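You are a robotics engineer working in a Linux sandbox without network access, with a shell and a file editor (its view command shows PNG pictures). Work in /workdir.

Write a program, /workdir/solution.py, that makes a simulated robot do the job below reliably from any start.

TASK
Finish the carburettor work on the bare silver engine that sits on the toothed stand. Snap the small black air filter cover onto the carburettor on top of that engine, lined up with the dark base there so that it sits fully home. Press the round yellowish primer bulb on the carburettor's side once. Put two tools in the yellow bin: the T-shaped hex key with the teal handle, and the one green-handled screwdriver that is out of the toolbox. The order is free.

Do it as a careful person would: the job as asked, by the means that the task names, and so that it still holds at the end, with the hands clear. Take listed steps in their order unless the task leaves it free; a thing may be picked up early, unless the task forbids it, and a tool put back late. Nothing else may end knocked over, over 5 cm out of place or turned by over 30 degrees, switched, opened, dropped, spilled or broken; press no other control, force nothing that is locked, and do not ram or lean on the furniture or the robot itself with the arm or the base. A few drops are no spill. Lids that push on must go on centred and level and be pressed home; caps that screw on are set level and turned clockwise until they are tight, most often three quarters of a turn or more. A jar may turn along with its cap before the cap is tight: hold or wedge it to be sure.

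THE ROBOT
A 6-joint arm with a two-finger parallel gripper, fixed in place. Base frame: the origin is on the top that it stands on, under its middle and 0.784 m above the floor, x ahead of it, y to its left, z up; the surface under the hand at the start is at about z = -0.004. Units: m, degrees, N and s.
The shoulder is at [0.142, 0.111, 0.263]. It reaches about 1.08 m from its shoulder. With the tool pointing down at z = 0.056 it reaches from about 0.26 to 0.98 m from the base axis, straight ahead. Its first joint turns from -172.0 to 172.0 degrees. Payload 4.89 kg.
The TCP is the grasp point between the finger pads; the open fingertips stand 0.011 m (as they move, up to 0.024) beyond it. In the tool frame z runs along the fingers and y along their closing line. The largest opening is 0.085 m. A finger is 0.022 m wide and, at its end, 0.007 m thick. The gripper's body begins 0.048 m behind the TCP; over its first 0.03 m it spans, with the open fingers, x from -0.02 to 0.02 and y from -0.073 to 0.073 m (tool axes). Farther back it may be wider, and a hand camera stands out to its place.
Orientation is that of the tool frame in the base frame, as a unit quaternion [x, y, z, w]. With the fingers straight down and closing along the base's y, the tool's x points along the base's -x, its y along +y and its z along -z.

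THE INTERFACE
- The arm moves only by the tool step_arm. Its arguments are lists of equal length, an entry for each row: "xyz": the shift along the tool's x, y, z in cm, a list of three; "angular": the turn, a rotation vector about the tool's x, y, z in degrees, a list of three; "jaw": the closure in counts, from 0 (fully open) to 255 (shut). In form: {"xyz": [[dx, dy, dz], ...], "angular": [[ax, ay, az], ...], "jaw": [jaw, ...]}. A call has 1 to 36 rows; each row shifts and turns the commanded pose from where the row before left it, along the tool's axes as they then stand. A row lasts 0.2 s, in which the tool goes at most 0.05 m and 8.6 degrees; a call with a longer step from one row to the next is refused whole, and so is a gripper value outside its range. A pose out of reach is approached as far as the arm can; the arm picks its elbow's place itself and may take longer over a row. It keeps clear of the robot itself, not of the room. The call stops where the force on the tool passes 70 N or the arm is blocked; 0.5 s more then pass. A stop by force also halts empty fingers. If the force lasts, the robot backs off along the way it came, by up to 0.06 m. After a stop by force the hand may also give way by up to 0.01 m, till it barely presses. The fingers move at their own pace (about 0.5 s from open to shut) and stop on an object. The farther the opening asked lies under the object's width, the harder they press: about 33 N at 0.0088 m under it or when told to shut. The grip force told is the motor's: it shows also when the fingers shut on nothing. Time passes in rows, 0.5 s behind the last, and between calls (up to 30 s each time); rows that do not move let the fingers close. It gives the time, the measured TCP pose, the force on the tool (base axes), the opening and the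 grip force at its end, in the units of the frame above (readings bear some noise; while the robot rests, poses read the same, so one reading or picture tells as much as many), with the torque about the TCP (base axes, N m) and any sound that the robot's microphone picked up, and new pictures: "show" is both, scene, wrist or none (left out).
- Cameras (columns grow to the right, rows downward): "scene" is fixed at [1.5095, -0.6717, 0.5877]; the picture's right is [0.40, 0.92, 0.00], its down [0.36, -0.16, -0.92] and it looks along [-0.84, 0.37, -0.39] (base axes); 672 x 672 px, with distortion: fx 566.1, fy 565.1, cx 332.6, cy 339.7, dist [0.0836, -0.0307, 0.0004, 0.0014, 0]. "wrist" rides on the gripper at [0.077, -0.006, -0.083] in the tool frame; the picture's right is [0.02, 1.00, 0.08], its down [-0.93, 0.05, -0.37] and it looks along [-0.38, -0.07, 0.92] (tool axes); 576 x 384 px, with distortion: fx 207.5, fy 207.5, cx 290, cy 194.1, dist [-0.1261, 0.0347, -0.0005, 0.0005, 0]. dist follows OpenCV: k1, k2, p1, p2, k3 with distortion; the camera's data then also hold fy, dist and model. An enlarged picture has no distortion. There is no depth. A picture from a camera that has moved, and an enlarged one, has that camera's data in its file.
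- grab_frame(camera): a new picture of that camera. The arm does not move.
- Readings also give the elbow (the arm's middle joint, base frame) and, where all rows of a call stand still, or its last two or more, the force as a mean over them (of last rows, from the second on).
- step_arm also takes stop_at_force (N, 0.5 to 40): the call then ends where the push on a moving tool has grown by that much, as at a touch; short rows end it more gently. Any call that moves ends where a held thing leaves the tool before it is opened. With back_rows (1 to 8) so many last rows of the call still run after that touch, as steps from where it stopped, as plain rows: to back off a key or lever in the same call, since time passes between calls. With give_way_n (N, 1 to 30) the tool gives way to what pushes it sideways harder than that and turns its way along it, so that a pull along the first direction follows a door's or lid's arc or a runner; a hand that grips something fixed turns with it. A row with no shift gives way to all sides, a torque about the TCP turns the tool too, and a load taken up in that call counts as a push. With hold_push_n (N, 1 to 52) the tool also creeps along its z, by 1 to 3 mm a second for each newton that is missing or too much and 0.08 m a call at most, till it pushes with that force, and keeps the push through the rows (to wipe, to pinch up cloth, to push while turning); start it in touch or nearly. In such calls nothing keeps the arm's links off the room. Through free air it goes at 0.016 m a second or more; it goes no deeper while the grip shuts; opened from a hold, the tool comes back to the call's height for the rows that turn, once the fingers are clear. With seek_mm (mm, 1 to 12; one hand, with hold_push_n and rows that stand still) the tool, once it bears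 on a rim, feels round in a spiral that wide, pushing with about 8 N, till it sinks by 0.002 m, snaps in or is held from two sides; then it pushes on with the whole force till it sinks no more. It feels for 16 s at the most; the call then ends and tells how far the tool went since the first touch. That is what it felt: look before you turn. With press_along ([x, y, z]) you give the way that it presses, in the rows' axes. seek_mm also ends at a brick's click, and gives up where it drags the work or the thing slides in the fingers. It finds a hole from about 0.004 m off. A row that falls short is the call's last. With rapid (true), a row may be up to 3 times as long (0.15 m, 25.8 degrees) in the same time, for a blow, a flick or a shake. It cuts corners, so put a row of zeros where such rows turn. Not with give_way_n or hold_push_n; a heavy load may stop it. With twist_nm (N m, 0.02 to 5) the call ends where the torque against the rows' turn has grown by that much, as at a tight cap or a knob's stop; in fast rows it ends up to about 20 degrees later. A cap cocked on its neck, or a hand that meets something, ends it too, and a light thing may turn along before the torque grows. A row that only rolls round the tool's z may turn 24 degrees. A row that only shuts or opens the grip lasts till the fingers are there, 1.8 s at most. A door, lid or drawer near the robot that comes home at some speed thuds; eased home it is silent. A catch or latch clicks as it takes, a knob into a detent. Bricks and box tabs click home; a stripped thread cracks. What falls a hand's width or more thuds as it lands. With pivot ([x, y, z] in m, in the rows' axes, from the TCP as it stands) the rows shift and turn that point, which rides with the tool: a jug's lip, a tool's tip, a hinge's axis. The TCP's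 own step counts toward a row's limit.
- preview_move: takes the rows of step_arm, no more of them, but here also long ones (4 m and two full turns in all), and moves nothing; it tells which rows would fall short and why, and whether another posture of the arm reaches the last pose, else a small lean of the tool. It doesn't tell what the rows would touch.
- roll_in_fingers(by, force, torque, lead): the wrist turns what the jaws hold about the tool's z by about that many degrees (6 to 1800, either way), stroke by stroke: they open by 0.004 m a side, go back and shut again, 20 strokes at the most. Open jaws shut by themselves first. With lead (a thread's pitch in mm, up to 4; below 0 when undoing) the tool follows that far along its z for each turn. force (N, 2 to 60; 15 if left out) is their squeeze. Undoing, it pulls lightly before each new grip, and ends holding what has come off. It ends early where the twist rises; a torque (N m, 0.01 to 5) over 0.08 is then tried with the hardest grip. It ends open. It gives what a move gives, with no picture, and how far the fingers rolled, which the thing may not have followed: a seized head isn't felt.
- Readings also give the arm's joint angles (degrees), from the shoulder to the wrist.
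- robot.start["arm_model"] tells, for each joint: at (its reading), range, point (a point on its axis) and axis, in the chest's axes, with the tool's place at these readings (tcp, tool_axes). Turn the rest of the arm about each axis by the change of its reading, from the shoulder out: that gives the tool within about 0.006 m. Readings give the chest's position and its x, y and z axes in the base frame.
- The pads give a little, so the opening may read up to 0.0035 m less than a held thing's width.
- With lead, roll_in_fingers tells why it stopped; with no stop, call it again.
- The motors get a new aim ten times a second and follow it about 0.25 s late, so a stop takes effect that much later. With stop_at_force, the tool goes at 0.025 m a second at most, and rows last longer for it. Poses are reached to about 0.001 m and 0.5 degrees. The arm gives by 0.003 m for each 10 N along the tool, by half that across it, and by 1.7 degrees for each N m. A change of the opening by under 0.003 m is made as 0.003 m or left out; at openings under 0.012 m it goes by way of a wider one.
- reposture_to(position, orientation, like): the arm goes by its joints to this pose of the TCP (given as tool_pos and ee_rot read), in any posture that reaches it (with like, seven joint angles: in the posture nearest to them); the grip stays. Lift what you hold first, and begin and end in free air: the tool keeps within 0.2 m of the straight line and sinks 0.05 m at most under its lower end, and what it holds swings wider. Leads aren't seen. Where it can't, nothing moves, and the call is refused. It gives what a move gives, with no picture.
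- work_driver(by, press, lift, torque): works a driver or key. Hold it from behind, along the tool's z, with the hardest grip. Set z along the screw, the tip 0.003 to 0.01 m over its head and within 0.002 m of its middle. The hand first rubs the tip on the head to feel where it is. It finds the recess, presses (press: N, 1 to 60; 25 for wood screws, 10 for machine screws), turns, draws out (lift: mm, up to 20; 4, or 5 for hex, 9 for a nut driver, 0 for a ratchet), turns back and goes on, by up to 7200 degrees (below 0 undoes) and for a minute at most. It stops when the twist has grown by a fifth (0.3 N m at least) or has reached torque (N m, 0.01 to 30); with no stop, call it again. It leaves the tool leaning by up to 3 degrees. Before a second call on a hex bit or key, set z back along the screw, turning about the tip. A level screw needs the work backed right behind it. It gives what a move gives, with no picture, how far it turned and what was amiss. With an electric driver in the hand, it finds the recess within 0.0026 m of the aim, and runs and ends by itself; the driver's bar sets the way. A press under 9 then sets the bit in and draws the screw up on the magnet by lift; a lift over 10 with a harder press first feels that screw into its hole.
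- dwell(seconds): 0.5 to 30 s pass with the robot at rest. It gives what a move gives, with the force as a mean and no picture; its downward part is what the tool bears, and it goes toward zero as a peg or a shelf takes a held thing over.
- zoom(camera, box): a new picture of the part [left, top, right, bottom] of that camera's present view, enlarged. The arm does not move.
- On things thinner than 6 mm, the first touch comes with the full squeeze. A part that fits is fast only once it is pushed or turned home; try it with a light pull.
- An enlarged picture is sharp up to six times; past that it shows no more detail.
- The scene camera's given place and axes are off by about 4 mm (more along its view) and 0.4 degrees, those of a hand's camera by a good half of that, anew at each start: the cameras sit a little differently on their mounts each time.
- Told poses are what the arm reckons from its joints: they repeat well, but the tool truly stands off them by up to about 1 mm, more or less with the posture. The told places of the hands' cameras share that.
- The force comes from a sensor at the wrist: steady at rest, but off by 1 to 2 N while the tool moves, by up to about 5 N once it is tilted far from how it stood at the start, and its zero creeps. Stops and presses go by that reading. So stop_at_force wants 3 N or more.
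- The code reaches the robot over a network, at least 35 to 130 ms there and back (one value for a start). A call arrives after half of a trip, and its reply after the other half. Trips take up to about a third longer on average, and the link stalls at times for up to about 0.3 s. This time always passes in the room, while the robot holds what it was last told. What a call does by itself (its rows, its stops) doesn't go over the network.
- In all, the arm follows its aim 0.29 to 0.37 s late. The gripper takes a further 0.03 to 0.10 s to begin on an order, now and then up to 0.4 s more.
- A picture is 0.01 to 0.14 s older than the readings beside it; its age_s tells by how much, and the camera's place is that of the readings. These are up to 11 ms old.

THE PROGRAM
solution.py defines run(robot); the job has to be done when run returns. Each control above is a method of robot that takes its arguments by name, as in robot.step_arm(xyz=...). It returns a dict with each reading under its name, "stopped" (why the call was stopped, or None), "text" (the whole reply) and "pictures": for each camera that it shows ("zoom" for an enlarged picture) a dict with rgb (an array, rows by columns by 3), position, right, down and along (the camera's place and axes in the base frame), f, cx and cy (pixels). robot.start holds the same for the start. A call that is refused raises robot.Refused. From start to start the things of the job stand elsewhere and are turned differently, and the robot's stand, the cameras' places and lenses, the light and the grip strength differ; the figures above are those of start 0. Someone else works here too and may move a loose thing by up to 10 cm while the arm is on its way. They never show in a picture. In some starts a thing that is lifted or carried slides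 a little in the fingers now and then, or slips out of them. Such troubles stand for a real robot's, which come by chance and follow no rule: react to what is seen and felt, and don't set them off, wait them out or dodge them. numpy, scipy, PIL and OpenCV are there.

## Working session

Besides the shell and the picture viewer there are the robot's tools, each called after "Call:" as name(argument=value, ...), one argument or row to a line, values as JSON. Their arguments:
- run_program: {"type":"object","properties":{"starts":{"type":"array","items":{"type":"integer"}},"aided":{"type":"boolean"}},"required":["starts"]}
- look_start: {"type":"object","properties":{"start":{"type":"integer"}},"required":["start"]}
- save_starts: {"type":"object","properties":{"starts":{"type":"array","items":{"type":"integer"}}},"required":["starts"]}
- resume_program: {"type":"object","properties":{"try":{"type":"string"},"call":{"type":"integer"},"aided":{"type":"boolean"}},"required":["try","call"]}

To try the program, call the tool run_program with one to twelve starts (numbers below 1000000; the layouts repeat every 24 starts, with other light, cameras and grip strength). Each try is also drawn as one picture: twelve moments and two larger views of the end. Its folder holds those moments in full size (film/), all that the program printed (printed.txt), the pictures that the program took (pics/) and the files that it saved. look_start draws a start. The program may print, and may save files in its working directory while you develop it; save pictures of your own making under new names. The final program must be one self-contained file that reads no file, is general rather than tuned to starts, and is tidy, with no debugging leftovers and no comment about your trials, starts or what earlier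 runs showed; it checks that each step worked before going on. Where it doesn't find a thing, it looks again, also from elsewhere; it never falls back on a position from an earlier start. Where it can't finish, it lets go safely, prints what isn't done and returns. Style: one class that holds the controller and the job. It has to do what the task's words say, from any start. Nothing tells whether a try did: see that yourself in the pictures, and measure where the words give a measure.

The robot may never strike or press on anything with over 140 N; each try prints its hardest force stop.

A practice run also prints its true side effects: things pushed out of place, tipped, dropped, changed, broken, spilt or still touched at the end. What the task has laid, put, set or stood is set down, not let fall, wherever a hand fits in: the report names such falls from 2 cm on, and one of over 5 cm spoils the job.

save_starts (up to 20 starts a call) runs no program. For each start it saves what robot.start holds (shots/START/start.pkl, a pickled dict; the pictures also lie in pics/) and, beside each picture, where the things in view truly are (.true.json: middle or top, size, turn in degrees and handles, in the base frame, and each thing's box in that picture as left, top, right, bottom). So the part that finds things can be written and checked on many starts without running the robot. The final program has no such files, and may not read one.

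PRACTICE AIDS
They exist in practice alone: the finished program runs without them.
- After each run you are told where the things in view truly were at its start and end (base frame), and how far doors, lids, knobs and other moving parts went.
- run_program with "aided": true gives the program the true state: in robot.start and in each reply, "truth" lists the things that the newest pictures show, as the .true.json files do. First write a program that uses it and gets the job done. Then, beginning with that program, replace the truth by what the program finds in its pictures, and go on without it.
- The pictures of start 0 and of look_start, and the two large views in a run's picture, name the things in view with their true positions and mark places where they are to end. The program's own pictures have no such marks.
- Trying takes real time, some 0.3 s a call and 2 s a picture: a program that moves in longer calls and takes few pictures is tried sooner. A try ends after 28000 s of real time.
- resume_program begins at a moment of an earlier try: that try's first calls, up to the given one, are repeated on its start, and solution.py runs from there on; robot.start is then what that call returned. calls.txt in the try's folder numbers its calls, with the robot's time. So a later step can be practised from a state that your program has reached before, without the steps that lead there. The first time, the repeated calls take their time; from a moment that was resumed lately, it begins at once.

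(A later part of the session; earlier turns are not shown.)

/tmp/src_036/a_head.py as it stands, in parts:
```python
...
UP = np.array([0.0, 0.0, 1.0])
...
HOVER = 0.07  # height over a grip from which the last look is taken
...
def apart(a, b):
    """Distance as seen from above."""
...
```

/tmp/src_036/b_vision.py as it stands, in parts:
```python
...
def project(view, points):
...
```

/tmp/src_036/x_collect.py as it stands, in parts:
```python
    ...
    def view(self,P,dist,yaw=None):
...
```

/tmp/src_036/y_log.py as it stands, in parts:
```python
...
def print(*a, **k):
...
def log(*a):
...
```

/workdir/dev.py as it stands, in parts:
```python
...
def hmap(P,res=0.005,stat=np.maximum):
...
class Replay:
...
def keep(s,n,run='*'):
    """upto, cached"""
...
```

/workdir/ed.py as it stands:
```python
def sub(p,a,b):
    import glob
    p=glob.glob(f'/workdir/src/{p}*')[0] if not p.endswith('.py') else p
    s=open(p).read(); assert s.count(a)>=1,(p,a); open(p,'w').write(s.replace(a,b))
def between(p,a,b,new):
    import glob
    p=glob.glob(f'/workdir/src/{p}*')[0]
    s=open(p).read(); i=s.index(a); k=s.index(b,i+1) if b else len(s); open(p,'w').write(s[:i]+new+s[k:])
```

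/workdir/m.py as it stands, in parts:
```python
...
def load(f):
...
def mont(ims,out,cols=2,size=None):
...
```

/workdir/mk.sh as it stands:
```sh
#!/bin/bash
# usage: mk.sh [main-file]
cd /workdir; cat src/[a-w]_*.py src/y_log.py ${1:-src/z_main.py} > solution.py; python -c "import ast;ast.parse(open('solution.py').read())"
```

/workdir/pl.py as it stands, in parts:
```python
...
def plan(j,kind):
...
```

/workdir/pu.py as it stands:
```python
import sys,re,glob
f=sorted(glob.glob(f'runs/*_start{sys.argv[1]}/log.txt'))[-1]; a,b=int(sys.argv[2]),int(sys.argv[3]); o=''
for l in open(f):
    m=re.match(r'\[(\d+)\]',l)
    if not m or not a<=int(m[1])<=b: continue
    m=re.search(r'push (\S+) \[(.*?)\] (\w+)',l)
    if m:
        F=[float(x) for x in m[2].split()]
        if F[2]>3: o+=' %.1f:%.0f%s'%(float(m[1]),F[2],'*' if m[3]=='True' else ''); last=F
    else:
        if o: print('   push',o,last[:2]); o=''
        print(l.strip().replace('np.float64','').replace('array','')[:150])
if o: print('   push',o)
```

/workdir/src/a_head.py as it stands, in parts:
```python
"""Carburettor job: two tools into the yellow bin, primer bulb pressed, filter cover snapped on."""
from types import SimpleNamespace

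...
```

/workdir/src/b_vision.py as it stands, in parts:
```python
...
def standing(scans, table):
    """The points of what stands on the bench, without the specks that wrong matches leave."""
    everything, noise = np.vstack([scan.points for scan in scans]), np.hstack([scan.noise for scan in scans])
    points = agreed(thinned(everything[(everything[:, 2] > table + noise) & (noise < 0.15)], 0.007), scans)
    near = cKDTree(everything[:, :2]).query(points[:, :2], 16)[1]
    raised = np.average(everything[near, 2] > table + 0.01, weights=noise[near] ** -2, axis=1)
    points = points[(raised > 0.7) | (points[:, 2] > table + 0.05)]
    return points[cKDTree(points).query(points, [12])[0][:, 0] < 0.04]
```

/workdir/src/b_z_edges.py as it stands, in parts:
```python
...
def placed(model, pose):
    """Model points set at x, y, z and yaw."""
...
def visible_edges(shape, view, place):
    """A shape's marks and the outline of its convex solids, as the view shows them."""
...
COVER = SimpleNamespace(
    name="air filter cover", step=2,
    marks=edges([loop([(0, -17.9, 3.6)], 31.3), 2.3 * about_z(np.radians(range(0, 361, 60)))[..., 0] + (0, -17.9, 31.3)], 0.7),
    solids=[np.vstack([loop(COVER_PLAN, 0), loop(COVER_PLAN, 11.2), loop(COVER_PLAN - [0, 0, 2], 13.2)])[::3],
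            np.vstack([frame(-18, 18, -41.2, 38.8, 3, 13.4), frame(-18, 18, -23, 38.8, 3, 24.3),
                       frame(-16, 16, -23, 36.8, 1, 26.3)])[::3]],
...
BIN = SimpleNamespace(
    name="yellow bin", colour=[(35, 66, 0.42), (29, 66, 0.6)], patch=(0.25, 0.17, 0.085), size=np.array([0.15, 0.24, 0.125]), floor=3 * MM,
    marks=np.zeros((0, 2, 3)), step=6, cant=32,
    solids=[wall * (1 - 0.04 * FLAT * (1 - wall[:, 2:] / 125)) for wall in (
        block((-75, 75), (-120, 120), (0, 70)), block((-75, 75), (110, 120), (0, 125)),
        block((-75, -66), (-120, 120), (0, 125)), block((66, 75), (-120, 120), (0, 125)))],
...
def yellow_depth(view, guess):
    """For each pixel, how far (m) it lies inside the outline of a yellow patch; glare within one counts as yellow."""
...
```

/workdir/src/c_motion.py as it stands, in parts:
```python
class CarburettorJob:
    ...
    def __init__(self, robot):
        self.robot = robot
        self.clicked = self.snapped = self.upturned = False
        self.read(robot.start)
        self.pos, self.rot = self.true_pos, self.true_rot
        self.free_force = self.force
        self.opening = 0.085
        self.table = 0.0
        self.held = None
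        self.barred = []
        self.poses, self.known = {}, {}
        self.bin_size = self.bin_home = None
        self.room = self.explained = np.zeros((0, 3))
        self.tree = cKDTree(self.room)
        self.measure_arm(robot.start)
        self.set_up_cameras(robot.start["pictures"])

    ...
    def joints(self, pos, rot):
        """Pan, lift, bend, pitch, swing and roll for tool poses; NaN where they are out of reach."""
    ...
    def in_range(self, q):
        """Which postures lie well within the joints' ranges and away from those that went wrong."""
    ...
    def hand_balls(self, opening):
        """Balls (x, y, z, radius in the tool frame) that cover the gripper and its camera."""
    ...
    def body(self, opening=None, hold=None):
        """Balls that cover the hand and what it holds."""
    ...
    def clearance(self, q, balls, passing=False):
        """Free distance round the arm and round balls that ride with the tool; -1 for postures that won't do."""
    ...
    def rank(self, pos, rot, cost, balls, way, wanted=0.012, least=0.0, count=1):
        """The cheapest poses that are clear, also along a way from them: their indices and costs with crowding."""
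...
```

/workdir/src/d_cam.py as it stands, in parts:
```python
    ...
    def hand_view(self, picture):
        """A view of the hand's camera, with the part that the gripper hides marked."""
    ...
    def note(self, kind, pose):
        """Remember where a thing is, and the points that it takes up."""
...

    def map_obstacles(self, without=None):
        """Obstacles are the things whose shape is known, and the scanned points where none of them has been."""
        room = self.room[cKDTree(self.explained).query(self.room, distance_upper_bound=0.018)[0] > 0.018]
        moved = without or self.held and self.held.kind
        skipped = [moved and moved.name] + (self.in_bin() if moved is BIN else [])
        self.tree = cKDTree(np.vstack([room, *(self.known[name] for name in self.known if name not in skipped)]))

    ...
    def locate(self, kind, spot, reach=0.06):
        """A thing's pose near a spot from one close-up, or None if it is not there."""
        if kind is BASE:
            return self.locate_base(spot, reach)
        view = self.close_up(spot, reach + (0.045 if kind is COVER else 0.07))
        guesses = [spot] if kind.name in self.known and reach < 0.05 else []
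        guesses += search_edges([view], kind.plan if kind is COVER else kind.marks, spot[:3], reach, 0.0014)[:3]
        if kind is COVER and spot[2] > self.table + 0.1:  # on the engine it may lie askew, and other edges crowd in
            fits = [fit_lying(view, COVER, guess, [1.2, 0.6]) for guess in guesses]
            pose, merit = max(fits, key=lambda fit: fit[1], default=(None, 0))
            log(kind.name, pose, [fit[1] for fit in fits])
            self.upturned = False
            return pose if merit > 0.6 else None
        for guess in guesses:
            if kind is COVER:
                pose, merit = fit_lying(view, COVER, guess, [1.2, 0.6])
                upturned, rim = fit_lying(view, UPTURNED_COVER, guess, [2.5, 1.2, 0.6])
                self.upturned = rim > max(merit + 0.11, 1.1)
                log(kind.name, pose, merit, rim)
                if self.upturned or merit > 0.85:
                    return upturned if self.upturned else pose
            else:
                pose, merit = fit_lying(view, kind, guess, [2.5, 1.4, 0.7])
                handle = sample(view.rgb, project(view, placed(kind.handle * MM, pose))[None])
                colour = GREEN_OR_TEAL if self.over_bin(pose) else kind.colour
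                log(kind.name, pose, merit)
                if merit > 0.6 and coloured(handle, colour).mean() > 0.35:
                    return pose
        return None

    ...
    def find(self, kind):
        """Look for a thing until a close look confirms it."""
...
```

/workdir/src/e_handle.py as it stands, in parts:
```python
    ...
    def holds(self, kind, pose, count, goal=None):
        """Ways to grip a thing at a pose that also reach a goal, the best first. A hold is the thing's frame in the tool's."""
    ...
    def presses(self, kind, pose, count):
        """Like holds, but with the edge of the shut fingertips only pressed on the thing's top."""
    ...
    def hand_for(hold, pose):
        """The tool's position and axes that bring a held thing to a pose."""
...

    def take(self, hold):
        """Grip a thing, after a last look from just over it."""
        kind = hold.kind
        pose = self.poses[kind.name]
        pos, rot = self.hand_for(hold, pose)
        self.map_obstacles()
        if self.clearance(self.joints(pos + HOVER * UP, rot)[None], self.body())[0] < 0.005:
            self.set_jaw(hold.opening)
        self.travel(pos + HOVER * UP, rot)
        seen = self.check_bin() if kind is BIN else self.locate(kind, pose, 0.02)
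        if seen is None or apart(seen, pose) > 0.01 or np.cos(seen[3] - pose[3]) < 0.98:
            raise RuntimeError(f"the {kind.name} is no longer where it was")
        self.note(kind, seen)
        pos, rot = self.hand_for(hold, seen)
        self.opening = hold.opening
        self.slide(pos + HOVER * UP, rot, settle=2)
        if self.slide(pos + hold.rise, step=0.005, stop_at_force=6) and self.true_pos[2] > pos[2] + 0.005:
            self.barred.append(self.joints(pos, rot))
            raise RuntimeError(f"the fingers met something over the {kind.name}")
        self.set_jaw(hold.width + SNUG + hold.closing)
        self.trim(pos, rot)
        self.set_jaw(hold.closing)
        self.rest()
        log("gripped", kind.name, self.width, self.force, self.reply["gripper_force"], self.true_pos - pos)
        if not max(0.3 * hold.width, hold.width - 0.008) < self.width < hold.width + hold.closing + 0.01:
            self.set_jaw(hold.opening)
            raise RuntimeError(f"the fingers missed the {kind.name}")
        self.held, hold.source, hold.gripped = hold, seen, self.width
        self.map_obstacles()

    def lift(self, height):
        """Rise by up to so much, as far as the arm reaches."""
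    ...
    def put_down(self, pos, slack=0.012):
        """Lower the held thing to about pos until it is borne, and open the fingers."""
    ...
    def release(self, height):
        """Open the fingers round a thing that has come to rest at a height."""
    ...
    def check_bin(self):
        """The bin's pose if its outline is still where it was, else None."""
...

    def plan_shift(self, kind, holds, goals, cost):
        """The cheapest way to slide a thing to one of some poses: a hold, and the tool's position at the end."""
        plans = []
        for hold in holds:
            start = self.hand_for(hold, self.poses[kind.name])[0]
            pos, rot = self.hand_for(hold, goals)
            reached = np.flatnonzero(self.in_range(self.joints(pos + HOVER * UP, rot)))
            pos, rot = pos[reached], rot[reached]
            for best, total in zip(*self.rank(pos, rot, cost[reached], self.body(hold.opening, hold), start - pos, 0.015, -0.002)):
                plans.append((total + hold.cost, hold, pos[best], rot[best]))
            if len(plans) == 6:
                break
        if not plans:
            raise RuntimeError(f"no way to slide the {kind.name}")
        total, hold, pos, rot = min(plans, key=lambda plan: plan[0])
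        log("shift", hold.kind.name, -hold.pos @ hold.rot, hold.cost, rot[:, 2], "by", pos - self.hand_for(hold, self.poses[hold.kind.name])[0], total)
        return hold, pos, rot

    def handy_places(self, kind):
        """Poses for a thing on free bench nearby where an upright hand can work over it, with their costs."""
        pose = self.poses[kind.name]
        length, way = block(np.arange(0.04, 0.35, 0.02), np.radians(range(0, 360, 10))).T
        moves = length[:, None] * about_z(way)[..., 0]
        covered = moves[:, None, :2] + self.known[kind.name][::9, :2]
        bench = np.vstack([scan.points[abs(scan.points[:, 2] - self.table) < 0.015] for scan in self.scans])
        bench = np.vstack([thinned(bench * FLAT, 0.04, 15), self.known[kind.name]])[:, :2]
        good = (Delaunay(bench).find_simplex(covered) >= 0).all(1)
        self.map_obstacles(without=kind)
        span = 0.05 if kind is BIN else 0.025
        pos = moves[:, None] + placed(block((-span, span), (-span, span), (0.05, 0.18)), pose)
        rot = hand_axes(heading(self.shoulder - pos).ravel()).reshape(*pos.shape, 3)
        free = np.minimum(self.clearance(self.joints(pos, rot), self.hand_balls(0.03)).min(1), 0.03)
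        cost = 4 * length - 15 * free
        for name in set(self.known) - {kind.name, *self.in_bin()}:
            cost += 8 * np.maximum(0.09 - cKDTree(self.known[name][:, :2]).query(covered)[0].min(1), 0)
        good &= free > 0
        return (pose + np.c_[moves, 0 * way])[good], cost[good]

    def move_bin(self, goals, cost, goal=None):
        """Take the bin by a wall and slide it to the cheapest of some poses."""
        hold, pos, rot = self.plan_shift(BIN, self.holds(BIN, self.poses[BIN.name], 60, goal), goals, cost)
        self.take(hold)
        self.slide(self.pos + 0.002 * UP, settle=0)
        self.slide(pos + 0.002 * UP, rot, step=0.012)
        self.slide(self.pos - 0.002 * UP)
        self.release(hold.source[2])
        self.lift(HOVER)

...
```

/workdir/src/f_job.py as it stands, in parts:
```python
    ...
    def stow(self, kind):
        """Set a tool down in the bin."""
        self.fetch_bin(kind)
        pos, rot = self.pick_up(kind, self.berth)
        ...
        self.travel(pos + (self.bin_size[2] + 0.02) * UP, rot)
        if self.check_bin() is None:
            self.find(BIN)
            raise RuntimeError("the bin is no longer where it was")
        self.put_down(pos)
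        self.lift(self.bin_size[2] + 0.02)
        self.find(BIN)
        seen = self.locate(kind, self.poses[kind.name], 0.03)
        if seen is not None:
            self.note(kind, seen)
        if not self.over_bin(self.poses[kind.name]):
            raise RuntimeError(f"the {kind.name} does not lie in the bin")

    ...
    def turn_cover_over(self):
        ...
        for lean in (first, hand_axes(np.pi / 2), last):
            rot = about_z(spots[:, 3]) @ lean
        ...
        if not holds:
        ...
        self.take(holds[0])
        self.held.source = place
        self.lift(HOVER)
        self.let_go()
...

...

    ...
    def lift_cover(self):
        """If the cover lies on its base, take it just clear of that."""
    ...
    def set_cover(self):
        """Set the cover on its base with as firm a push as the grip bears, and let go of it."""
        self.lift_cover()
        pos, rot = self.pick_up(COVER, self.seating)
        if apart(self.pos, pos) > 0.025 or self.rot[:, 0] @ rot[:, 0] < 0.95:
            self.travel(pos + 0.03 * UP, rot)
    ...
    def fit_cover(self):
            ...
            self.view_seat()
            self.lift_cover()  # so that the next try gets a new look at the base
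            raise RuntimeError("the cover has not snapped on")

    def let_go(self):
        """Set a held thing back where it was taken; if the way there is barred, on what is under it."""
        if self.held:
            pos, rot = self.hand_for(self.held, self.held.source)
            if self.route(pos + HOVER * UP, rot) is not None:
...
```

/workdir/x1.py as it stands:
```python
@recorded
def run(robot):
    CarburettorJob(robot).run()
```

```bash
cd /workdir && python chk.py 041 | cut -c1-170; python jumps.py "0[2-4][0-9]" | grep -v "boot\|lead" | awk '{l=$0; gsub(/[\[\]]/," ",l); n=split(l,a," "); if (a[n-1]<0.09 && a[n-4]<0.09) print}' | cut -c1-130 | head -20;  python pu.py 71 0 2000 | grep -i "bin\|astray" | cut -c1-150
```

```text
041_start65 162 {'key': [-22, 3, 12], 'drv': [28, 15, 12]} 56:click 157:snap | F21 
041_start67 176 {'key': [-14, -12, 13], 'drv': [4, -48, 13]} 58:click 172:snap | F22 
041_start68 153 {'key': [-20, -28, 12], 'drv': [25, -53, 12]} 48:click 147:snap | F21 
041_start69 220 {'key': [10, 0, 13], 'drv': [-35, 41, 12]} 50:click 214:snap | F23 
041_start70 267 {'key': [-18, -25, 13], 'drv': [20, -42, 13]} 58:click 263:snap | F23 
      [84] !! Trying again: no way to slide the yellow bin.
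      [90] !! Trying again: no way to slide the yellow bin.
041_start71 324 {'key': [-16, -1, 14], 'drv': [-7, 32, 13]} 40:click 294:snap | F22 
      [97] !! Trying again: the fingers missed the yellow bin.
      [106] !! Trying again: the yellow bin is no longer where it was.
      [208] !! Trying again: the yellow bin is no longer where it was.
      [216] !! Trying again: the yellow bin is no longer where it was.
      [224] !! Trying again: the yellow bin is no longer where it was.
      [232] !! Trying again: the yellow bin is no longer where it was.
      [240] !! Trying again: the yellow bin is no longer where it was.
      [248] !! Trying again: the yellow bin is no longer where it was.
041_start72 163 {'key': [18, -31, 12], 'drv': [-3, -50, 18]} 51:click 158:snap | F19 
041_start73 165 {'key': [15, 11, 13], 'drv': [-14, 49, 13]} 60:click 161:snap | F22 
041_start74 231 {'key': [16, 7, 12], 'drv': [-1, 36, 12]} 50:click 229:snap | F26 
041_start75 299 {'key': [-13, 5, 13], 'drv': [35, 23, 12]} 57:click 172:thud 294:snap | F20 ['172:stopped in row 8: the held t']
      [172] !! Trying again: the air filter cover slipped out of the fingers.
021_start20 69 parts bin [ 0.467 -0.394  0.061] [ 0.398 -0.386  0.061] 0.12
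025_start23 85 parts bin [ 0.646 -0.835  0.067] [ 0.596 -0.642  0.068] 0.11
025_start23 152 four millimetre tee hex key [ 0.587 -0.625  0.012] [ 0.615 -0.598  0.013] 0.15
025_start26 94 parts bin [ 0.881 -0.535  0.062] [ 0.741 -0.455  0.062] 0.1
025_start26 186 four millimetre tee hex key [ 0.747 -0.445  0.013] [ 0.883 -0.523  0.013] 0.14
025_start26 186 parts bin [ 0.742 -0.454  0.062] [ 0.878 -0.532  0.062] 0.1
025_start26 186 short green screwdriver [ 0.714 -0.438  0.012] [ 0.85  -0.516  0.013] 0.13
025_start35 184 four millimetre tee hex key [ 0.737 -0.502  0.005] [ 0.886 -0.509  0.004] 0.14
025_start35 184 short green screwdriver [ 0.686 -0.506  0.004] [ 0.834 -0.512  0.004] 0.12
025_start35 220 air filter cover [ 0.75  -0.414  0.042] [ 0.668 -0.295  0.005] 0.38
025_start45 88 parts bin [ 0.75  -0.72   0.063] [ 0.655 -0.57   0.063] 0.1
025_start45 175 four millimetre tee hex key [ 0.654 -0.592  0.013] [ 0.748 -0.739  0.013] 0.15
025_start45 175 parts bin [ 0.657 -0.573  0.063] [ 0.751 -0.719  0.063] 0.1
025_start45 175 short green screwdriver [ 0.618 -0.594  0.012] [ 0.712 -0.74   0.012] 0.14
025_start46 95 parts bin [ 0.846 -0.695  0.065] [ 0.706 -0.567  0.077] 0.11
025_start46 97 parts bin [ 0.706 -0.567  0.077] [ 0.714 -0.533  0.065] 0.13
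027_start11 188 four millimetre tee hex key [ 0.719 -0.496  0.005] [ 0.881 -0.494  0.006] 0.12
027_start11 188 short green screwdriver [ 0.77  -0.476  0.004] [ 0.932 -0.472  0.004] 0.12
027_start22 88 parts bin [ 0.846 -0.696  0.065] [ 0.691 -0.565  0.078] 0.11
027_start22 90 parts bin [ 0.691 -0.565  0.078] [ 0.695 -0.52   0.065] 0.14
[47] bin [ 0.6482 -0.8356 -0.0005  1.5542] [0.1349 0.2344 0.1358] 0.8455
[85] bin [ 0.6472 -0.8359 -0.0005  1.5506] [0.1357 0.2353 0.1359] 0.8469
[85] shift yellow bin [0.0648 0.0445 0.1356] 0.587 [ 0.309  -0.0062 -0.9511] by [-0.1532  0.1286  0.    ] 0.9863
[88] check bin 129 1.0 1.0
[96] gripped yellow bin 0.0 [0.92 0.02 1.27] 26.4 [-0.0007 -0.      0.    ]
[97] !! Trying again: the fingers missed the yellow bin.
[104] bin [ 0.5843 -0.8838 -0.0005  1.5604] [0.1349 0.2354 0.1351] 0.6325
[104] shift yellow bin [0.0644 0.0455 0.135 ] 0.7127 [ 0.4067 -0.0042 -0.9135] by [-0.0684  0.1879  0.    ] 1.1591
[106] check bin 265 0.5396 0.5849
[106] !! Trying again: the yellow bin is no longer where it was.
[112] bin [ 0.5842 -0.8829 -0.0005  1.5588] [0.1356 0.234  0.1351] 0.7418
[112] shift yellow bin [0.0648 0.0064 0.1349] 0.6283 [ 0.5   -0.006 -0.866] by [-0.0684  0.1879  0.    ] 1.0833
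[114] check bin 117 1.0 1.0
[122] gripped yellow bin 0.0029 [-0.54 -0.39  2.35] 28.7 [ 0.0001  0.0002 -0.0002]
[133] bin [ 0.512  -0.6973 -0.0005  1.5554] [0.1353 0.2326 0.1348] 0.8915
[151] check bin 77 1.0 1.0
[164] bin [ 0.5121 -0.6976 -0.0005  1.5547] [0.1351 0.2325 0.1347] 0.9115
[183] check bin 80 1.0 1.0
[201] bin [ 0.5126 -0.6981 -0.0005  1.5547] [0.135  0.2325 0.1347] 0.8714
[206] bin [ 0.5124 -0.6979 -0.0005  1.5553] [0.1349 0.2324 0.1347] 0.8732
[206] astray [-0.1348  0.138   0.      0.0048]
[206] shift yellow bin [0.0645 0.044  0.1344] 0.587 [ 0.309  -0.0062 -0.9511] by [ 0.1351 -0.1378  0.    ] 0.587
[208] check bin 259 0.5174 0.556
[208] !! Trying again: the yellow bin is no longer where it was.
[214] bin [ 0.512  -0.697  -0.0005  1.5547] [0.135  0.2326 0.1347] 0.9214
[214] astray [-0.1352  0.1389  0.      0.0041]
[214] shift yellow bin [0.0645 0.0441 0.1344] 0.587 [ 0.309  -0.0062 -0.9511] by [ 0.1355 -0.1387  0.    ] 0.587
[216] check bin 259 0.5058 0.5753
[216] !! Trying again: the yellow bin is no longer where it was.
[222] bin [ 0.5118 -0.6972 -0.0005  1.5551] [0.1349 0.2325 0.1346] 0.914
[222] astray [-0.1354  0.1387  0.      0.0045]
[222] shift yellow bin [0.0645 0.044  0.1343] 0.587 [ 0.309  -0.0062 -0.9511] by [ 0.1357 -0.1385  0.    ] 0.587
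[224] check bin 259 0.5097 0.5598
[224] !! Trying again: the yellow bin is no longer where it was.
[230] bin [ 0.5119 -0.6971 -0.0005  1.556 ] [0.135  0.2324 0.1346] 0.9225
[230] astray [-0.1353  0.1388  0.      0.0054]
[230] shift yellow bin [0.0645 0.044  0.1343] 0.587 [ 0.309  -0.0062 -0.9511] by [ 0.1357 -0.1385  0.    ] 0.587
[232] check bin 259 0.5212 0.5792
[232] !! Trying again: the yellow bin is no longer where it was.
[238] bin [ 0.5116 -0.697  -0.0005  1.5558] [0.135  0.2321 0.1346] 0.919
[238] astray [-0.1356  0.1389  0.      0.0053]
[238] shift yellow bin [0.0645 0.044  0.1343] 0.587 [ 0.309  -0.0062 -0.9511] by [ 0.136  -0.1387  0.    ] 0.587
[240] check bin 259 0.4826 0.5328
[240] !! Trying again: the yellow bin is no longer where it was.
[246] bin [ 0.5119 -0.697  -0.0005  1.5558] [0.135  0.2327 0.1346] 0.925
[246] astray [-0.1353  0.1389  0.      0.0052]
[246] shift yellow bin [0.0645 0.0441 0.1343] 0.587 [ 0.309  -0.0062 -0.9511] by [ 0.1357 -0.1387  0.    ] 0.587
[248] check bin 259 0.4826 0.5483
[248] !! Trying again: the yellow bin is no longer where it was.
[302] bin [ 0.5149 -0.6956 -0.0005  1.5525] [0.1346 0.2336 0.1346] 0.7923
[302] astray [-0.1323  0.1403  0.      0.0019]
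[302] shift yellow bin [0.0643 0.0442 0.1343] 0.587 [ 0.309  -0.0062 -0.9511] by [ 0.1324 -0.1402  0.    ] 0.587
[304] check bin 259 0.5328 0.6023
[311] gripped yellow bin 0.0029 [1.76 0.54 1.04] 28.1 [ 0.0005  0.0001 -0.0003]
[322] bin [ 0.648  -0.8403 -0.0005  1.5466] [0.135  0.234  0.1347] 0.8514
[322] astray [ 0.0008 -0.0044  0.     -0.004 ]
```

```bash
cd /workdir && python - <<'EOF'
from dev import *
j=keep(71,207); R=Replay(71); view=j.hand_view(R.calls[207][2]['pictures']['wrist']); pose=j.poses[BIN.name]
place=lambda p: placed(p*j.bin_size/BIN.size,pose)
o=project(view,place(visible_edges(BIN,view,place).mean(1))); D=yellow_depth(view,pose)
off=ndimage.map_coordinates(D,o.T[::-1],order=1)
im=view.rgb[...,::-1].copy(); m=cv2.cvtColor(np.uint8(D>0)*200,cv2.COLOR_GRAY2BGR)
for p,f in zip(o,off):
    for I in (im,m): cv2.circle(I,tuple(p.astype(int).tolist()),1,(0,255,0) if abs(f)<0.009 else (0,0,255),-1)
mont([im,m],'v/a.png',2,(768,512))
EOF
grep -h "check bin" runs/0[34]*/log.txt | awk '{print $NF, $4}' | sort -n | head -24 | tr '\n' ';'
```

```text
0.5328 259;0.5483 259;0.556 259;0.5598 259;0.5753 259;0.5792 259;0.5849 265;0.6023 259;0.8019 106;0.9091 44;0.913 69;0.9146 82;0.918 61;0.92 50;0.9412 289;0.9455 55;0.9455 55;0.9518 83;0.9524 84;0.9608 51;0.9756 82;0.9808 52;0.9818 55;0.9844 64;
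```

View /workdir/v/a.png

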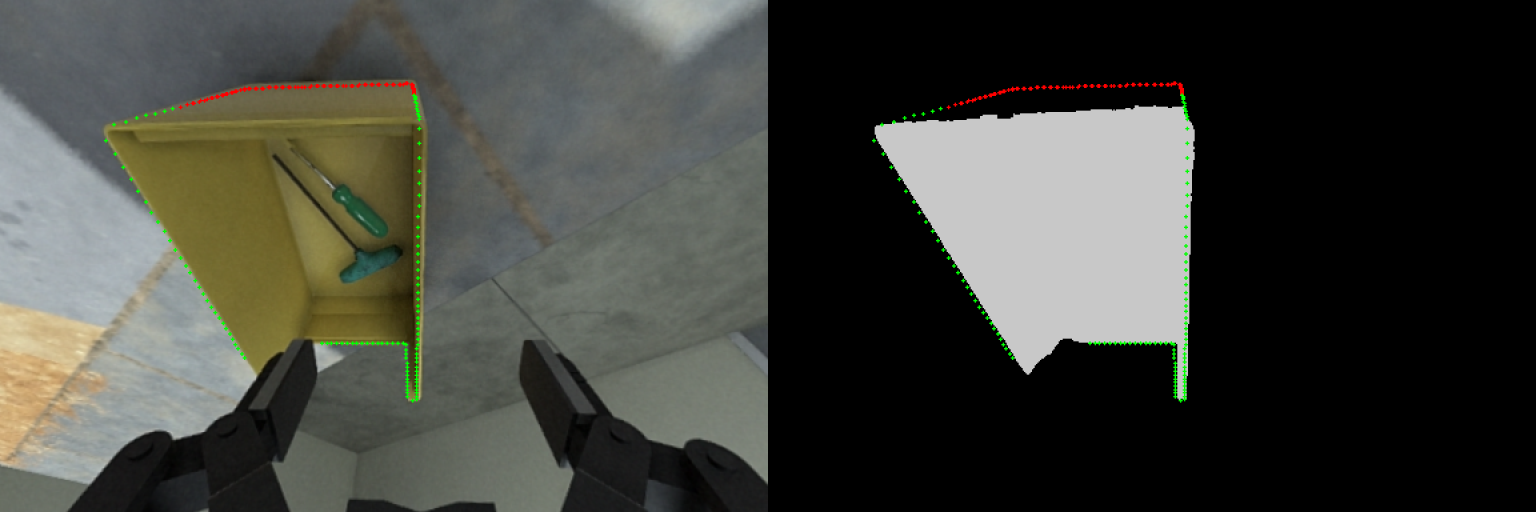

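```bash
cd /workdir && python - <<'EOF'
from ed import *
sub('e_','''        seen = self.check_bin() if kind is BIN else self.locate(kind, pose, 0.02)
        if seen is None or apart(seen, pose) > 0.01 or np.cos(seen[3] - pose[3]) < 0.98:
            raise RuntimeError(f"the {kind.name} is no longer where it was")
        self.note(kind, seen)
''','''        seen = self.last_look(kind)
''')
sub('e_','''    def take(self, hold):
''','''    def last_look(self, kind):
        """Make sure that a thing has not been moved. Light may fool this look, so a place that is found again stands."""
        pose = self.poses[kind.name]
        seen = self.check_bin() if kind is BIN else self.locate(kind, pose, 0.02)
        if seen is not None and apart(seen, pose) < 0.01 and np.cos(seen[3] - pose[3]) > 0.98:
            self.note(kind, seen)
        elif apart(pose, self.doubted) > 0.005:
            self.doubted = pose
            self.find(kind)
            raise RuntimeError(f"the {kind.name} seems to have been moved")
        return self.poses[kind.name]

    def take(self, hold):
''')
sub('c_','''        self.barred = []
''','''        self.barred = []
        self.doubted = np.zeros(4)
''')
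sub('f_','''        if self.check_bin() is None:
            self.find(BIN)
            raise RuntimeError("the bin is no longer where it was")
        self.put_down(pos)
        self.lift(self.bin_size[2] + 0.02)
        self.find(BIN)
        seen = self.locate(kind, self.poses[kind.name], 0.03)
        if seen is not None:
            self.note(kind, seen)
''','''        before = self.last_look(BIN)
        self.put_down(pos)
        self.lift(self.bin_size[2] + 0.02)
        moved = apart(self.find(BIN), before) > 0.015
        if (seen := self.locate(kind, self.poses[kind.name], 0.03)) is not None:
            self.note(kind, seen)
        elif moved:
            self.find(kind)
''')
EOF
for f in runs/0[34]*/log.txt; do grep -A6 "put down \(hex\|screw\)" $f | awk -v f=${f:5:11} '/put down/{k=$4; b=0; next} /\] bin \[/{b=1; c=""; next} b&&$2==k{ if(c==""||c==$1){c=$1; m[c]=m[c]" "$NF} } END{for(x in m) print f,x,m[x]}'; done | awk 'NF>3 || $3<0.75' ; grep -h "put down \(hex\|screw\)" runs/0[34]*/log.txt | wc -l; python pu.py 70 50 110 | cut -c1-150
```

```text
60
[53] table 0.0021 -0.0014
[58] bulb True 7.1459 0.0077 0.0
[65] bin [ 0.8444 -0.6956 -0.0014 -1.0059] [0.1379 0.252  0.1393] 0.8029
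[65] plan hex key 1.5 None
[70] hex key [ 0.7407  0.0278 -0.0014  6.0958] 0.9761
[75] screwdriver [ 0.8777 -0.2158 -0.0014  5.8611] 1.1643
[80] air filter cover [ 0.3405 -0.3708 -0.0014  1.473 ] 1.2124 0.9721
[84] bin [ 0.845  -0.6922 -0.0014 -0.9971] [0.1371 0.2505 0.139 ] 0.6314
[84] !! Trying again: no way to slide the yellow bin.
[86] plan hex key 4 None
[90] bin [ 0.8449 -0.6925 -0.0014 -0.9968] [0.1369 0.2502 0.139 ] 0.6794
[90] !! Trying again: no way to slide the yellow bin.
[92] plan hex key 4 None
[96] bin [ 0.8448 -0.6917 -0.0014 -0.9993] [0.1367 0.2499 0.1388] 0.6854
[96] shift yellow bin [-0.0707 -0.0442  0.1376] 1.1734 [ 0.2362 -0.174  -0.956 ] by [-0.12    0.2078  0.    ] 2.9775
[98] check bin 182 0.9286 1.0
[106] gripped yellow bin 0.0088 [ 0.51 -0.7   0.62] 0.1 [ 0.0003 -0.0003  0.0008]
```

```bash
cd /workdir && grep -h "shift yellow" runs/0[23]*_start{22,46}/log.txt | cut -c1-140; python - <<'EOF'
from dev import *
j=keep(70,84); j.held=None; pose=j.poses[BIN.name]
goals,cost=j.handy_places(BIN); H=j.holds(BIN,pose,60)
print(len(goals),len(H),[round(h.cost,2) for h in H[::6]])
j.map_obstacles(without=BIN)
im=hmap(j.tree.data,0.003)
def P(p): return (int((p[1]+1.2)/0.003),int((p[0]+0.2)/0.003))
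for p in j.known[BIN.name][::5]: cv2.circle(im,P(p),0,(255,255,255),-1)
for g in goals: cv2.circle(im,P(g),1,(0,255,255),-1)
cv2.imwrite('v/a.png',cv2.resize(im[120:450,80:460],None,fx=2.2,fy=2.2,interpolation=cv2.INTER_NEAREST))
for h in H[:60:6]:
    s=j.hand_for(h,pose); pos,rot=j.hand_for(h,goals); ok=j.in_range(j.joints(pos+HOVER*UP,rot))
    b=j.body(h.opening,h)
    c=np.array([j.clearance(j.joints(pos+t*(s[0]-pos),rot),b) for t in np.linspace(0,1,10)])
    c2=np.array([j.clearance(j.joints(pos+t*(s[0]-pos),rot),j.hand_balls(h.opening)) for t in np.linspace(0,1,10)])
    print((-h.pos@h.rot).round(3),ok.sum(),'start',c[-1].max().round(4),'best',c.min(0).max().round(4),'hand only',c2.min(0).max().round(4),(c.min(0)>-0.002).sum())
EOF
```

```text
[77] shift yellow bin [-0.0699 -0.0444  0.1363] 1.1734 [ 0.2379 -0.1716 -0.956 ] by [-0.1839  0.1543  0.    ] 2.2102
[165] shift yellow bin [-0.0707 -0.0442  0.1362] 1.1734 [ 0.2379 -0.1716 -0.956 ] by [ 0.1523 -0.1708  0.    ] 1.1734
[83] shift yellow bin [-0.0682 -0.0437  0.1419] 1.1734 [ 0.2388 -0.1704 -0.956 ] by [-0.1556  0.1556  0.    ] 1.6297
41 60 [np.float64(1.17), np.float64(1.26), np.float64(1.38), np.float64(1.39), np.float64(1.47), np.float64(1.51), np.float64(1.59), np.float64(1.63), np.float64(1.68), np.float64(1.72)]
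[-0.071 -0.044  0.138] 41 start 0.0164 best -0.002 hand only 0.0164 1
[-0.073  0.     0.136] 41 start 0.0173 best -0.0033 hand only 0.0173 0
[-0.071 -0.087  0.138] 41 start 0.02 best -0.0033 hand only 0.0333 0
[-0.073  0.001  0.137] 41 start 0.0141 best -0.0033 hand only 0.0141 0
[-0.073 -0.043  0.136] 41 start 0.02 best -0.0033 hand only 0.04 0
[-0.073 -0.003  0.138] 41 start 0.02 best -0.0033 hand only 0.022 0
[-0.073 -0.044  0.137] 41 start 0.02 best -0.0033 hand only 0.04 0
[-0.071 -0.09   0.139] 41 start 0.02 best -0.002 hand only 0.04 1
[-0.073 -0.086  0.136] 41 start 0.02 best -0.0033 hand only 0.04 0
[-0.073 -0.046  0.138] 41 start 0.02 best -0.0033 hand only 0.04 0
```

View /workdir/v/a.png

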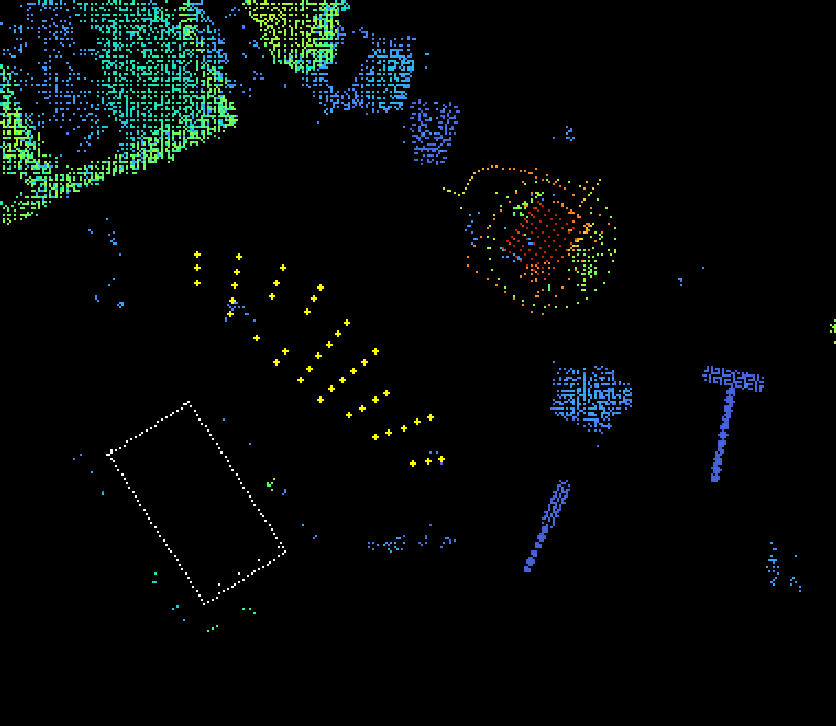

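```bash
cd /workdir && python - <<'EOF'
from ed import *
sub('b_v','''    """The points of what stands on the bench, without the specks that wrong matches leave."""''','''    """The points of what stands on the bench."""''')
sub('b_v','''    points = points[(raised > 0.7) | (points[:, 2] > table + 0.05)]
    return points[cKDTree(points).query(points, [12])[0][:, 0] < 0.04]
''','''    return points[(raised > 0.7) | (points[:, 2] > table + 0.05)]
''')
between('d_','    def map_obstacles','        moved = without','''    def map_obstacles(self, without=None, speck=12):
        """Obstacles are the things whose shape is known, and the scanned points where none of them has been.

        Clusters of fewer points than speck are taken for wrong matches.
        """
        room = self.room[cKDTree(self.explained).query(self.room, distance_upper_bound=0.018)[0] > 0.018]
        room = room[cKDTree(room).query(room, [speck], distance_upper_bound=0.04)[0][:, 0] < 0.04]
''')
between('e_','    def plan_shift','    def handy_places','''    def shifts(self, holds, goals, cost):
        """For each hold that allows it, the best way to slide a thing to one of some poses, with its cost."""
        for hold in holds:
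            start = self.hand_for(hold, self.poses[hold.kind.name])[0]
            pos, rot = self.hand_for(hold, goals)
            reached = np.flatnonzero(self.in_range(self.joints(pos + HOVER * UP, rot)))
            pos, rot, balls = pos[reached], rot[reached], self.body(hold.opening, hold)
            for best, total in zip(*self.rank(pos, rot, cost[reached], balls, start - pos, 0.015, -0.002)):
                yield total + hold.cost, hold, pos[best], rot[best]

    def plan_shift(self, kind, holds, goals, cost):
        """The cheapest way to slide a thing to one of some poses: a hold, and the tool's pose at the end."""
        for speck in (12, 25, 50):
            self.map_obstacles(kind, speck)
            if plans := list(islice(self.shifts(holds, goals, cost), 6)):
                log("shift", kind.name, speck, [(round(p[0], 2), p[2] - self.hand_for(p[1], self.poses[kind.name])[0]) for p in sorted(plans, key=lambda p: p[0])[:1]][0])
                return min(plans, key=lambda plan: plan[0])[1:]
        self.map_obstacles()
        raise RuntimeError(f"no way to slide the {kind.name}")

''')
sub('a_','from types import','from itertools import islice\nfrom types import')
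EOF
python - <<'EOF'
from dev import *
j=keep(70,84); j.held=None; pose=j.poses[BIN.name]; t=time.time()
goals,cost=j.handy_places(BIN); H=j.holds(BIN,pose,60); j.plan_shift(BIN,H,goals,cost); print(time.time()-t); t=time.time(); j.map_obstacles(); print(time.time()-t,len(j.room))
j=keep(58,76,'038'); j.held=None; 
goals,cost=j.handy_places(COVER); print(len(goals)); j.plan_shift(COVER,j.presses(COVER,j.poses[COVER.name],30),goals,cost)
EOF
python pu.py 75 160 300 | cut -c1-130; python trk.py 75 160 300 cov | cut -c1-100; ./mk.sh x1.py
```

```text
[0] shift yellow bin 12 (np.float64(1.76), array([-0.12  ,  0.2078,  0.    ]))
0.7492320537567139
0.038327932357788086 19157
[160] air filter cover [ 0.8013 -0.096  -0.0084  5.587 ] 0.8693 0.7554
[160] plan air filter cover 0.4912 ((0.4912030274836969), ([-0.    ,  0.0099,  0.0212]), ([ 0.    , -0.2079, -0.9781]))
[162] air filter cover [ 0.8041 -0.097  -0.0084  5.4998] 0.9921 0.7651
[170] gripped air filter cover 0.0623 [-0.2   0.11 -1.2 ] 37.7 [0.0002 0.0001 0.0002]
[172] !! Trying again: the air filter cover slipped out of the fingers.
[177] base [ 0.7855 -0.2964  0.2798  4.811 ] 1.2974
[177] cover off [  896.6757 -1093.6054  1000.    ] 48.2127
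[182] air filter cover [ 0.8092 -0.1134 -0.0084  2.2493] 0.7615 1.2906
[182] shift air filter cover [-0.0058  0.003   0.0512] 0.213 [ 0.1521 -0.1418 -0.9781] by [-0.1316  0.0479  0.    ] 0.4948
[215] drag from [ 0.      0.0001 -0.0224] [-1.23 -0.33  5.19]
[216] drag to [ 0.0018 -0.0003 -0.0222] [ 2.6 -1.5  5.4]
[223] air filter cover [ 0.6838 -0.0675 -0.0084  2.2325] 1.0087 1.282
[225] air filter cover [ 0.688  -0.0742 -0.0084  2.1855] 0.6025 1.4026
[233] gripped air filter cover 0.0634 [-0.49 -0.54 -0.66] 37.9 [-0.0004 -0.0001  0.001 ]
[243] put down air filter cover [ 0.0011 -0.0005 -0.0008] [-1.83  0.82  6.83]
[252] air filter cover [ 0.4857 -0.431  -0.0084  5.4903] 1.0541 1.3747
[258] quarter 0.0612 [0.0011 0.     0.001 ] [-0.41  0.27  1.27]
[264] quarter 0.059 [0.0012 0.0004 0.0004] [-0.75  0.08 -0.07]
[272] air filter cover [ 0.5014 -0.4212 -0.0084  2.3558] 1.1803 0.9929
[272] plan air filter cover 0.0 ((0.0), ([-0.    ,  0.008 ,  0.0193]), ([ 0., -0., -1.]))
[274] air filter cover [ 0.5011 -0.4219 -0.0084  2.3522] 1.0498 1.0169
[282] gripped air filter cover 0.0623 [-0.39 -0.24 -0.62] 37.6 [-0.0006 -0.0001  0.0005]
   push  1.6:6 1.2:10 -0.1:12 -1.0:16* -1.0:20*
160 cov [0.802, -0.097, 0.005] -44.0 0 [-0.009, 0.018]
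179 cov [0.814, -0.116, 0.005] -53.0 180 [-0.009, 0.018]
220 cov [0.686, -0.072, 0.005] -51.0 180 [-0.009, 0.018]
249 cov [0.49, -0.432, 0.005] 134.0 180 [-0.009, 0.018]
269 cov [0.502, -0.421, 0.005] 135.0 0 [-0.009, 0.018]Traceback (most recent call last):
  File "<stdin>", line 4, in <module>
  File "/workdir/dev.py", line 65, in keep
    j=upto(s,n,run); pickle.dump({k:v for k,v in j.__dict__.items() if k!='robot'},open(f,'wb'))
                     ~~~~~~~~~~~^^^^^^^^^^^^^^^^^^^^^^^^^^^^^^^^^^^^^^^^^^^^^^^^^^^^^^^^^^^^^^^^
AttributeError: Can't get local object 'run.<locals>.pick_up'
```

```bash
cd /workdir && cat > merits.py <<'EOF'
import pickle,glob,sys,re,numpy as np
N={'air filter cover':'air filter cover','hex key':'four millimetre tee hex key','screwdriver':'short green screwdriver'}
out={k:([],[]) for k in N}
for f in sorted(glob.glob(f'runs/{sys.argv[1]}_start*/rec.pkl')):
    d=pickle.load(open(f,'rb'))
    for l in open(f.replace('rec.pkl','log.txt')):
        m=re.match(r'\[(\d+)\] (air filter cover|hex key|screwdriver) \[(.*?)\] ([-\d. ]+)$',l.strip())
        if not m: continue
        r=d['calls'][int(m[1])-1][2]
        if not r.get('truth'): continue
        p=np.array(m[3].split(),float); mer=[round(float(x),2) for x in m[4].split()]
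        t=[t for t in r['truth'] if t['name']==N[m[2]]]
        e=np.hypot(*(p[:2]-t[0]['centre'][:2])) if t else 9; a=(np.degrees(p[3])-t[0]['yaw']+180)%360-180 if t else 0
        if t and t[0]['tilt']>100 and m[2][0]=='a': continue
        out[m[2]][int(e>0.008 or abs(a)>10)].append((mer,f[5:-8].replace('_start',':'),int(m[1]),int(min(e*1000,999)),int(a)))
for k,(g,b) in out.items():
    print(k,len(g),len(b)); print(' good',sorted(g)[:9]); print(' bad',sorted(b)[::-1][:9])
g=[x for x in out['air filter cover'][0] if len(x[0])>1]; print(sorted(g,key=lambda x:-min(x[0][1]-x[0][0]-0.11,x[0][1]-1.1))[:6])
EOF
python merits.py "0[34][0-9]" | tr -d "'"
```

```text
air filter cover 146 71
 good [([0.49, 0.95], 037:12, 82, 7, -3), ([0.53, 0.73], 037:63, 82, 7, 0), ([0.6, 0.55], 037:44, 134, 2, 3), ([0.63, 0.52], 037:44, 169, 3, 4), ([0.64, 0.65], 037:54, 135, 5, 0), ([0.66, 0.3], 037:44, 90, 2, 0), ([0.74, 0.65], 037:12, 155, 2, 4), ([0.75, 0.69], 037:44, 85, 0, 0), ([0.76, 0.68], 037:12, 87, 1, 3)]
 bad [([0.66, 0.62], 037:44, 110, 72, -81), ([0.59, 0.58], 037:12, 130, 296, 23), ([0.57, 0.62], 037:44, 139, 999, 0), ([0.57, 0.62], 037:44, 120, 999, 0), ([0.54, 0.58], 037:12, 101, 332, 108), ([0.52, 0.59], 037:12, 169, 333, 107), ([0.5, 0.45], 037:44, 96, 46, -54), ([0.47, 0.57], 037:12, 169, 275, 24), ([0.47, 0.55], 037:12, 101, 275, 25)]
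hex key 97 0
 good [([0.85], 041:69, 104, 4, 0), ([0.89], 030:44, 62, 1, 2), ([0.9], 041:74, 103, 2, 1), ([0.92], 031:59, 102, 0, 0), ([0.93], 030:51, 66, 3, 2), ([0.93], 041:68, 60, 2, 1), ([0.95], 031:66, 94, 2, 0), ([0.96], 030:50, 104, 1, 0), ([0.97], 031:59, 62, 0, 0)]
 bad []
screwdriver 97 1
 good [([1.05], 030:43, 104, 2, 3), ([1.05], 030:52, 139, 2, 2), ([1.05], 041:72, 97, 1, 2), ([1.06], 030:52, 141, 2, 2), ([1.09], 031:64, 101, 1, 0), ([1.1], 031:64, 103, 0, 0), ([1.12], 030:50, 134, 0, 0), ([1.12], 041:69, 136, 1, 2), ([1.13], 030:50, 136, 0, 0)]
 bad [([1.13], 031:55, 126, 8, -2)]
[([1.02, 1.08], 038:58, 85, 1, 1), ([0.92, 1.05], 031:63, 452, 1, -1), ([0.96, 1.03], 037:54, 163, 0, 0), ([0.96, 1.02], 037:54, 108, 0, 0), ([1.34, 1.32], 038:58, 103, 1, 0), ([1.05, 1.02], 041:75, 274, 1, 0)]
```

```bash
cd /workdir && python - <<'EOF'
from ed import *
sub('d_','if self.upturned or merit > 0.85:','if self.upturned or merit > 0.78:')
sub('c_','self.poses, self.known = {}, {}','self.poses, self.known, self.sources = {}, {}, {}')
sub('e_','''        self.held, hold.source, hold.gripped = hold, seen, self.width
''','''        self.held, hold.gripped = hold, self.width
        if seen[2] < self.table + 0.1:
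            self.sources[kind.name] = seen
''')
sub('e_','self.release(hold.source[2])','self.release(self.table)')
sub('f_','self.held.source = place','self.sources[COVER.name] = place')
sub('f_','self.hand_for(self.held, self.held.source)','self.hand_for(self.held, self.sources[self.held.kind.name])')
sub('f_','"""Set a held thing back where it was taken; if','"""Set a held thing back where it lay on the bench; if')
sub('f_','''            self.lift_cover()  # so that the next try gets a new look at the base
''','''            self.lift_cover()
            self.let_go()
''')
EOF
grep -n "source" src/*.py | cut -c1-140; ./mk.sh x1.py
```

```text
src/c_motion.py:15:        self.poses, self.known, self.sources = {}, {}, {}
src/e_handle.py:93:            self.sources[kind.name] = seen
src/f_job.py:143:        self.sources[COVER.name] = place
src/f_job.py:233:            pos, rot = self.hand_for(self.held, self.sources[self.held.kind.name])
```

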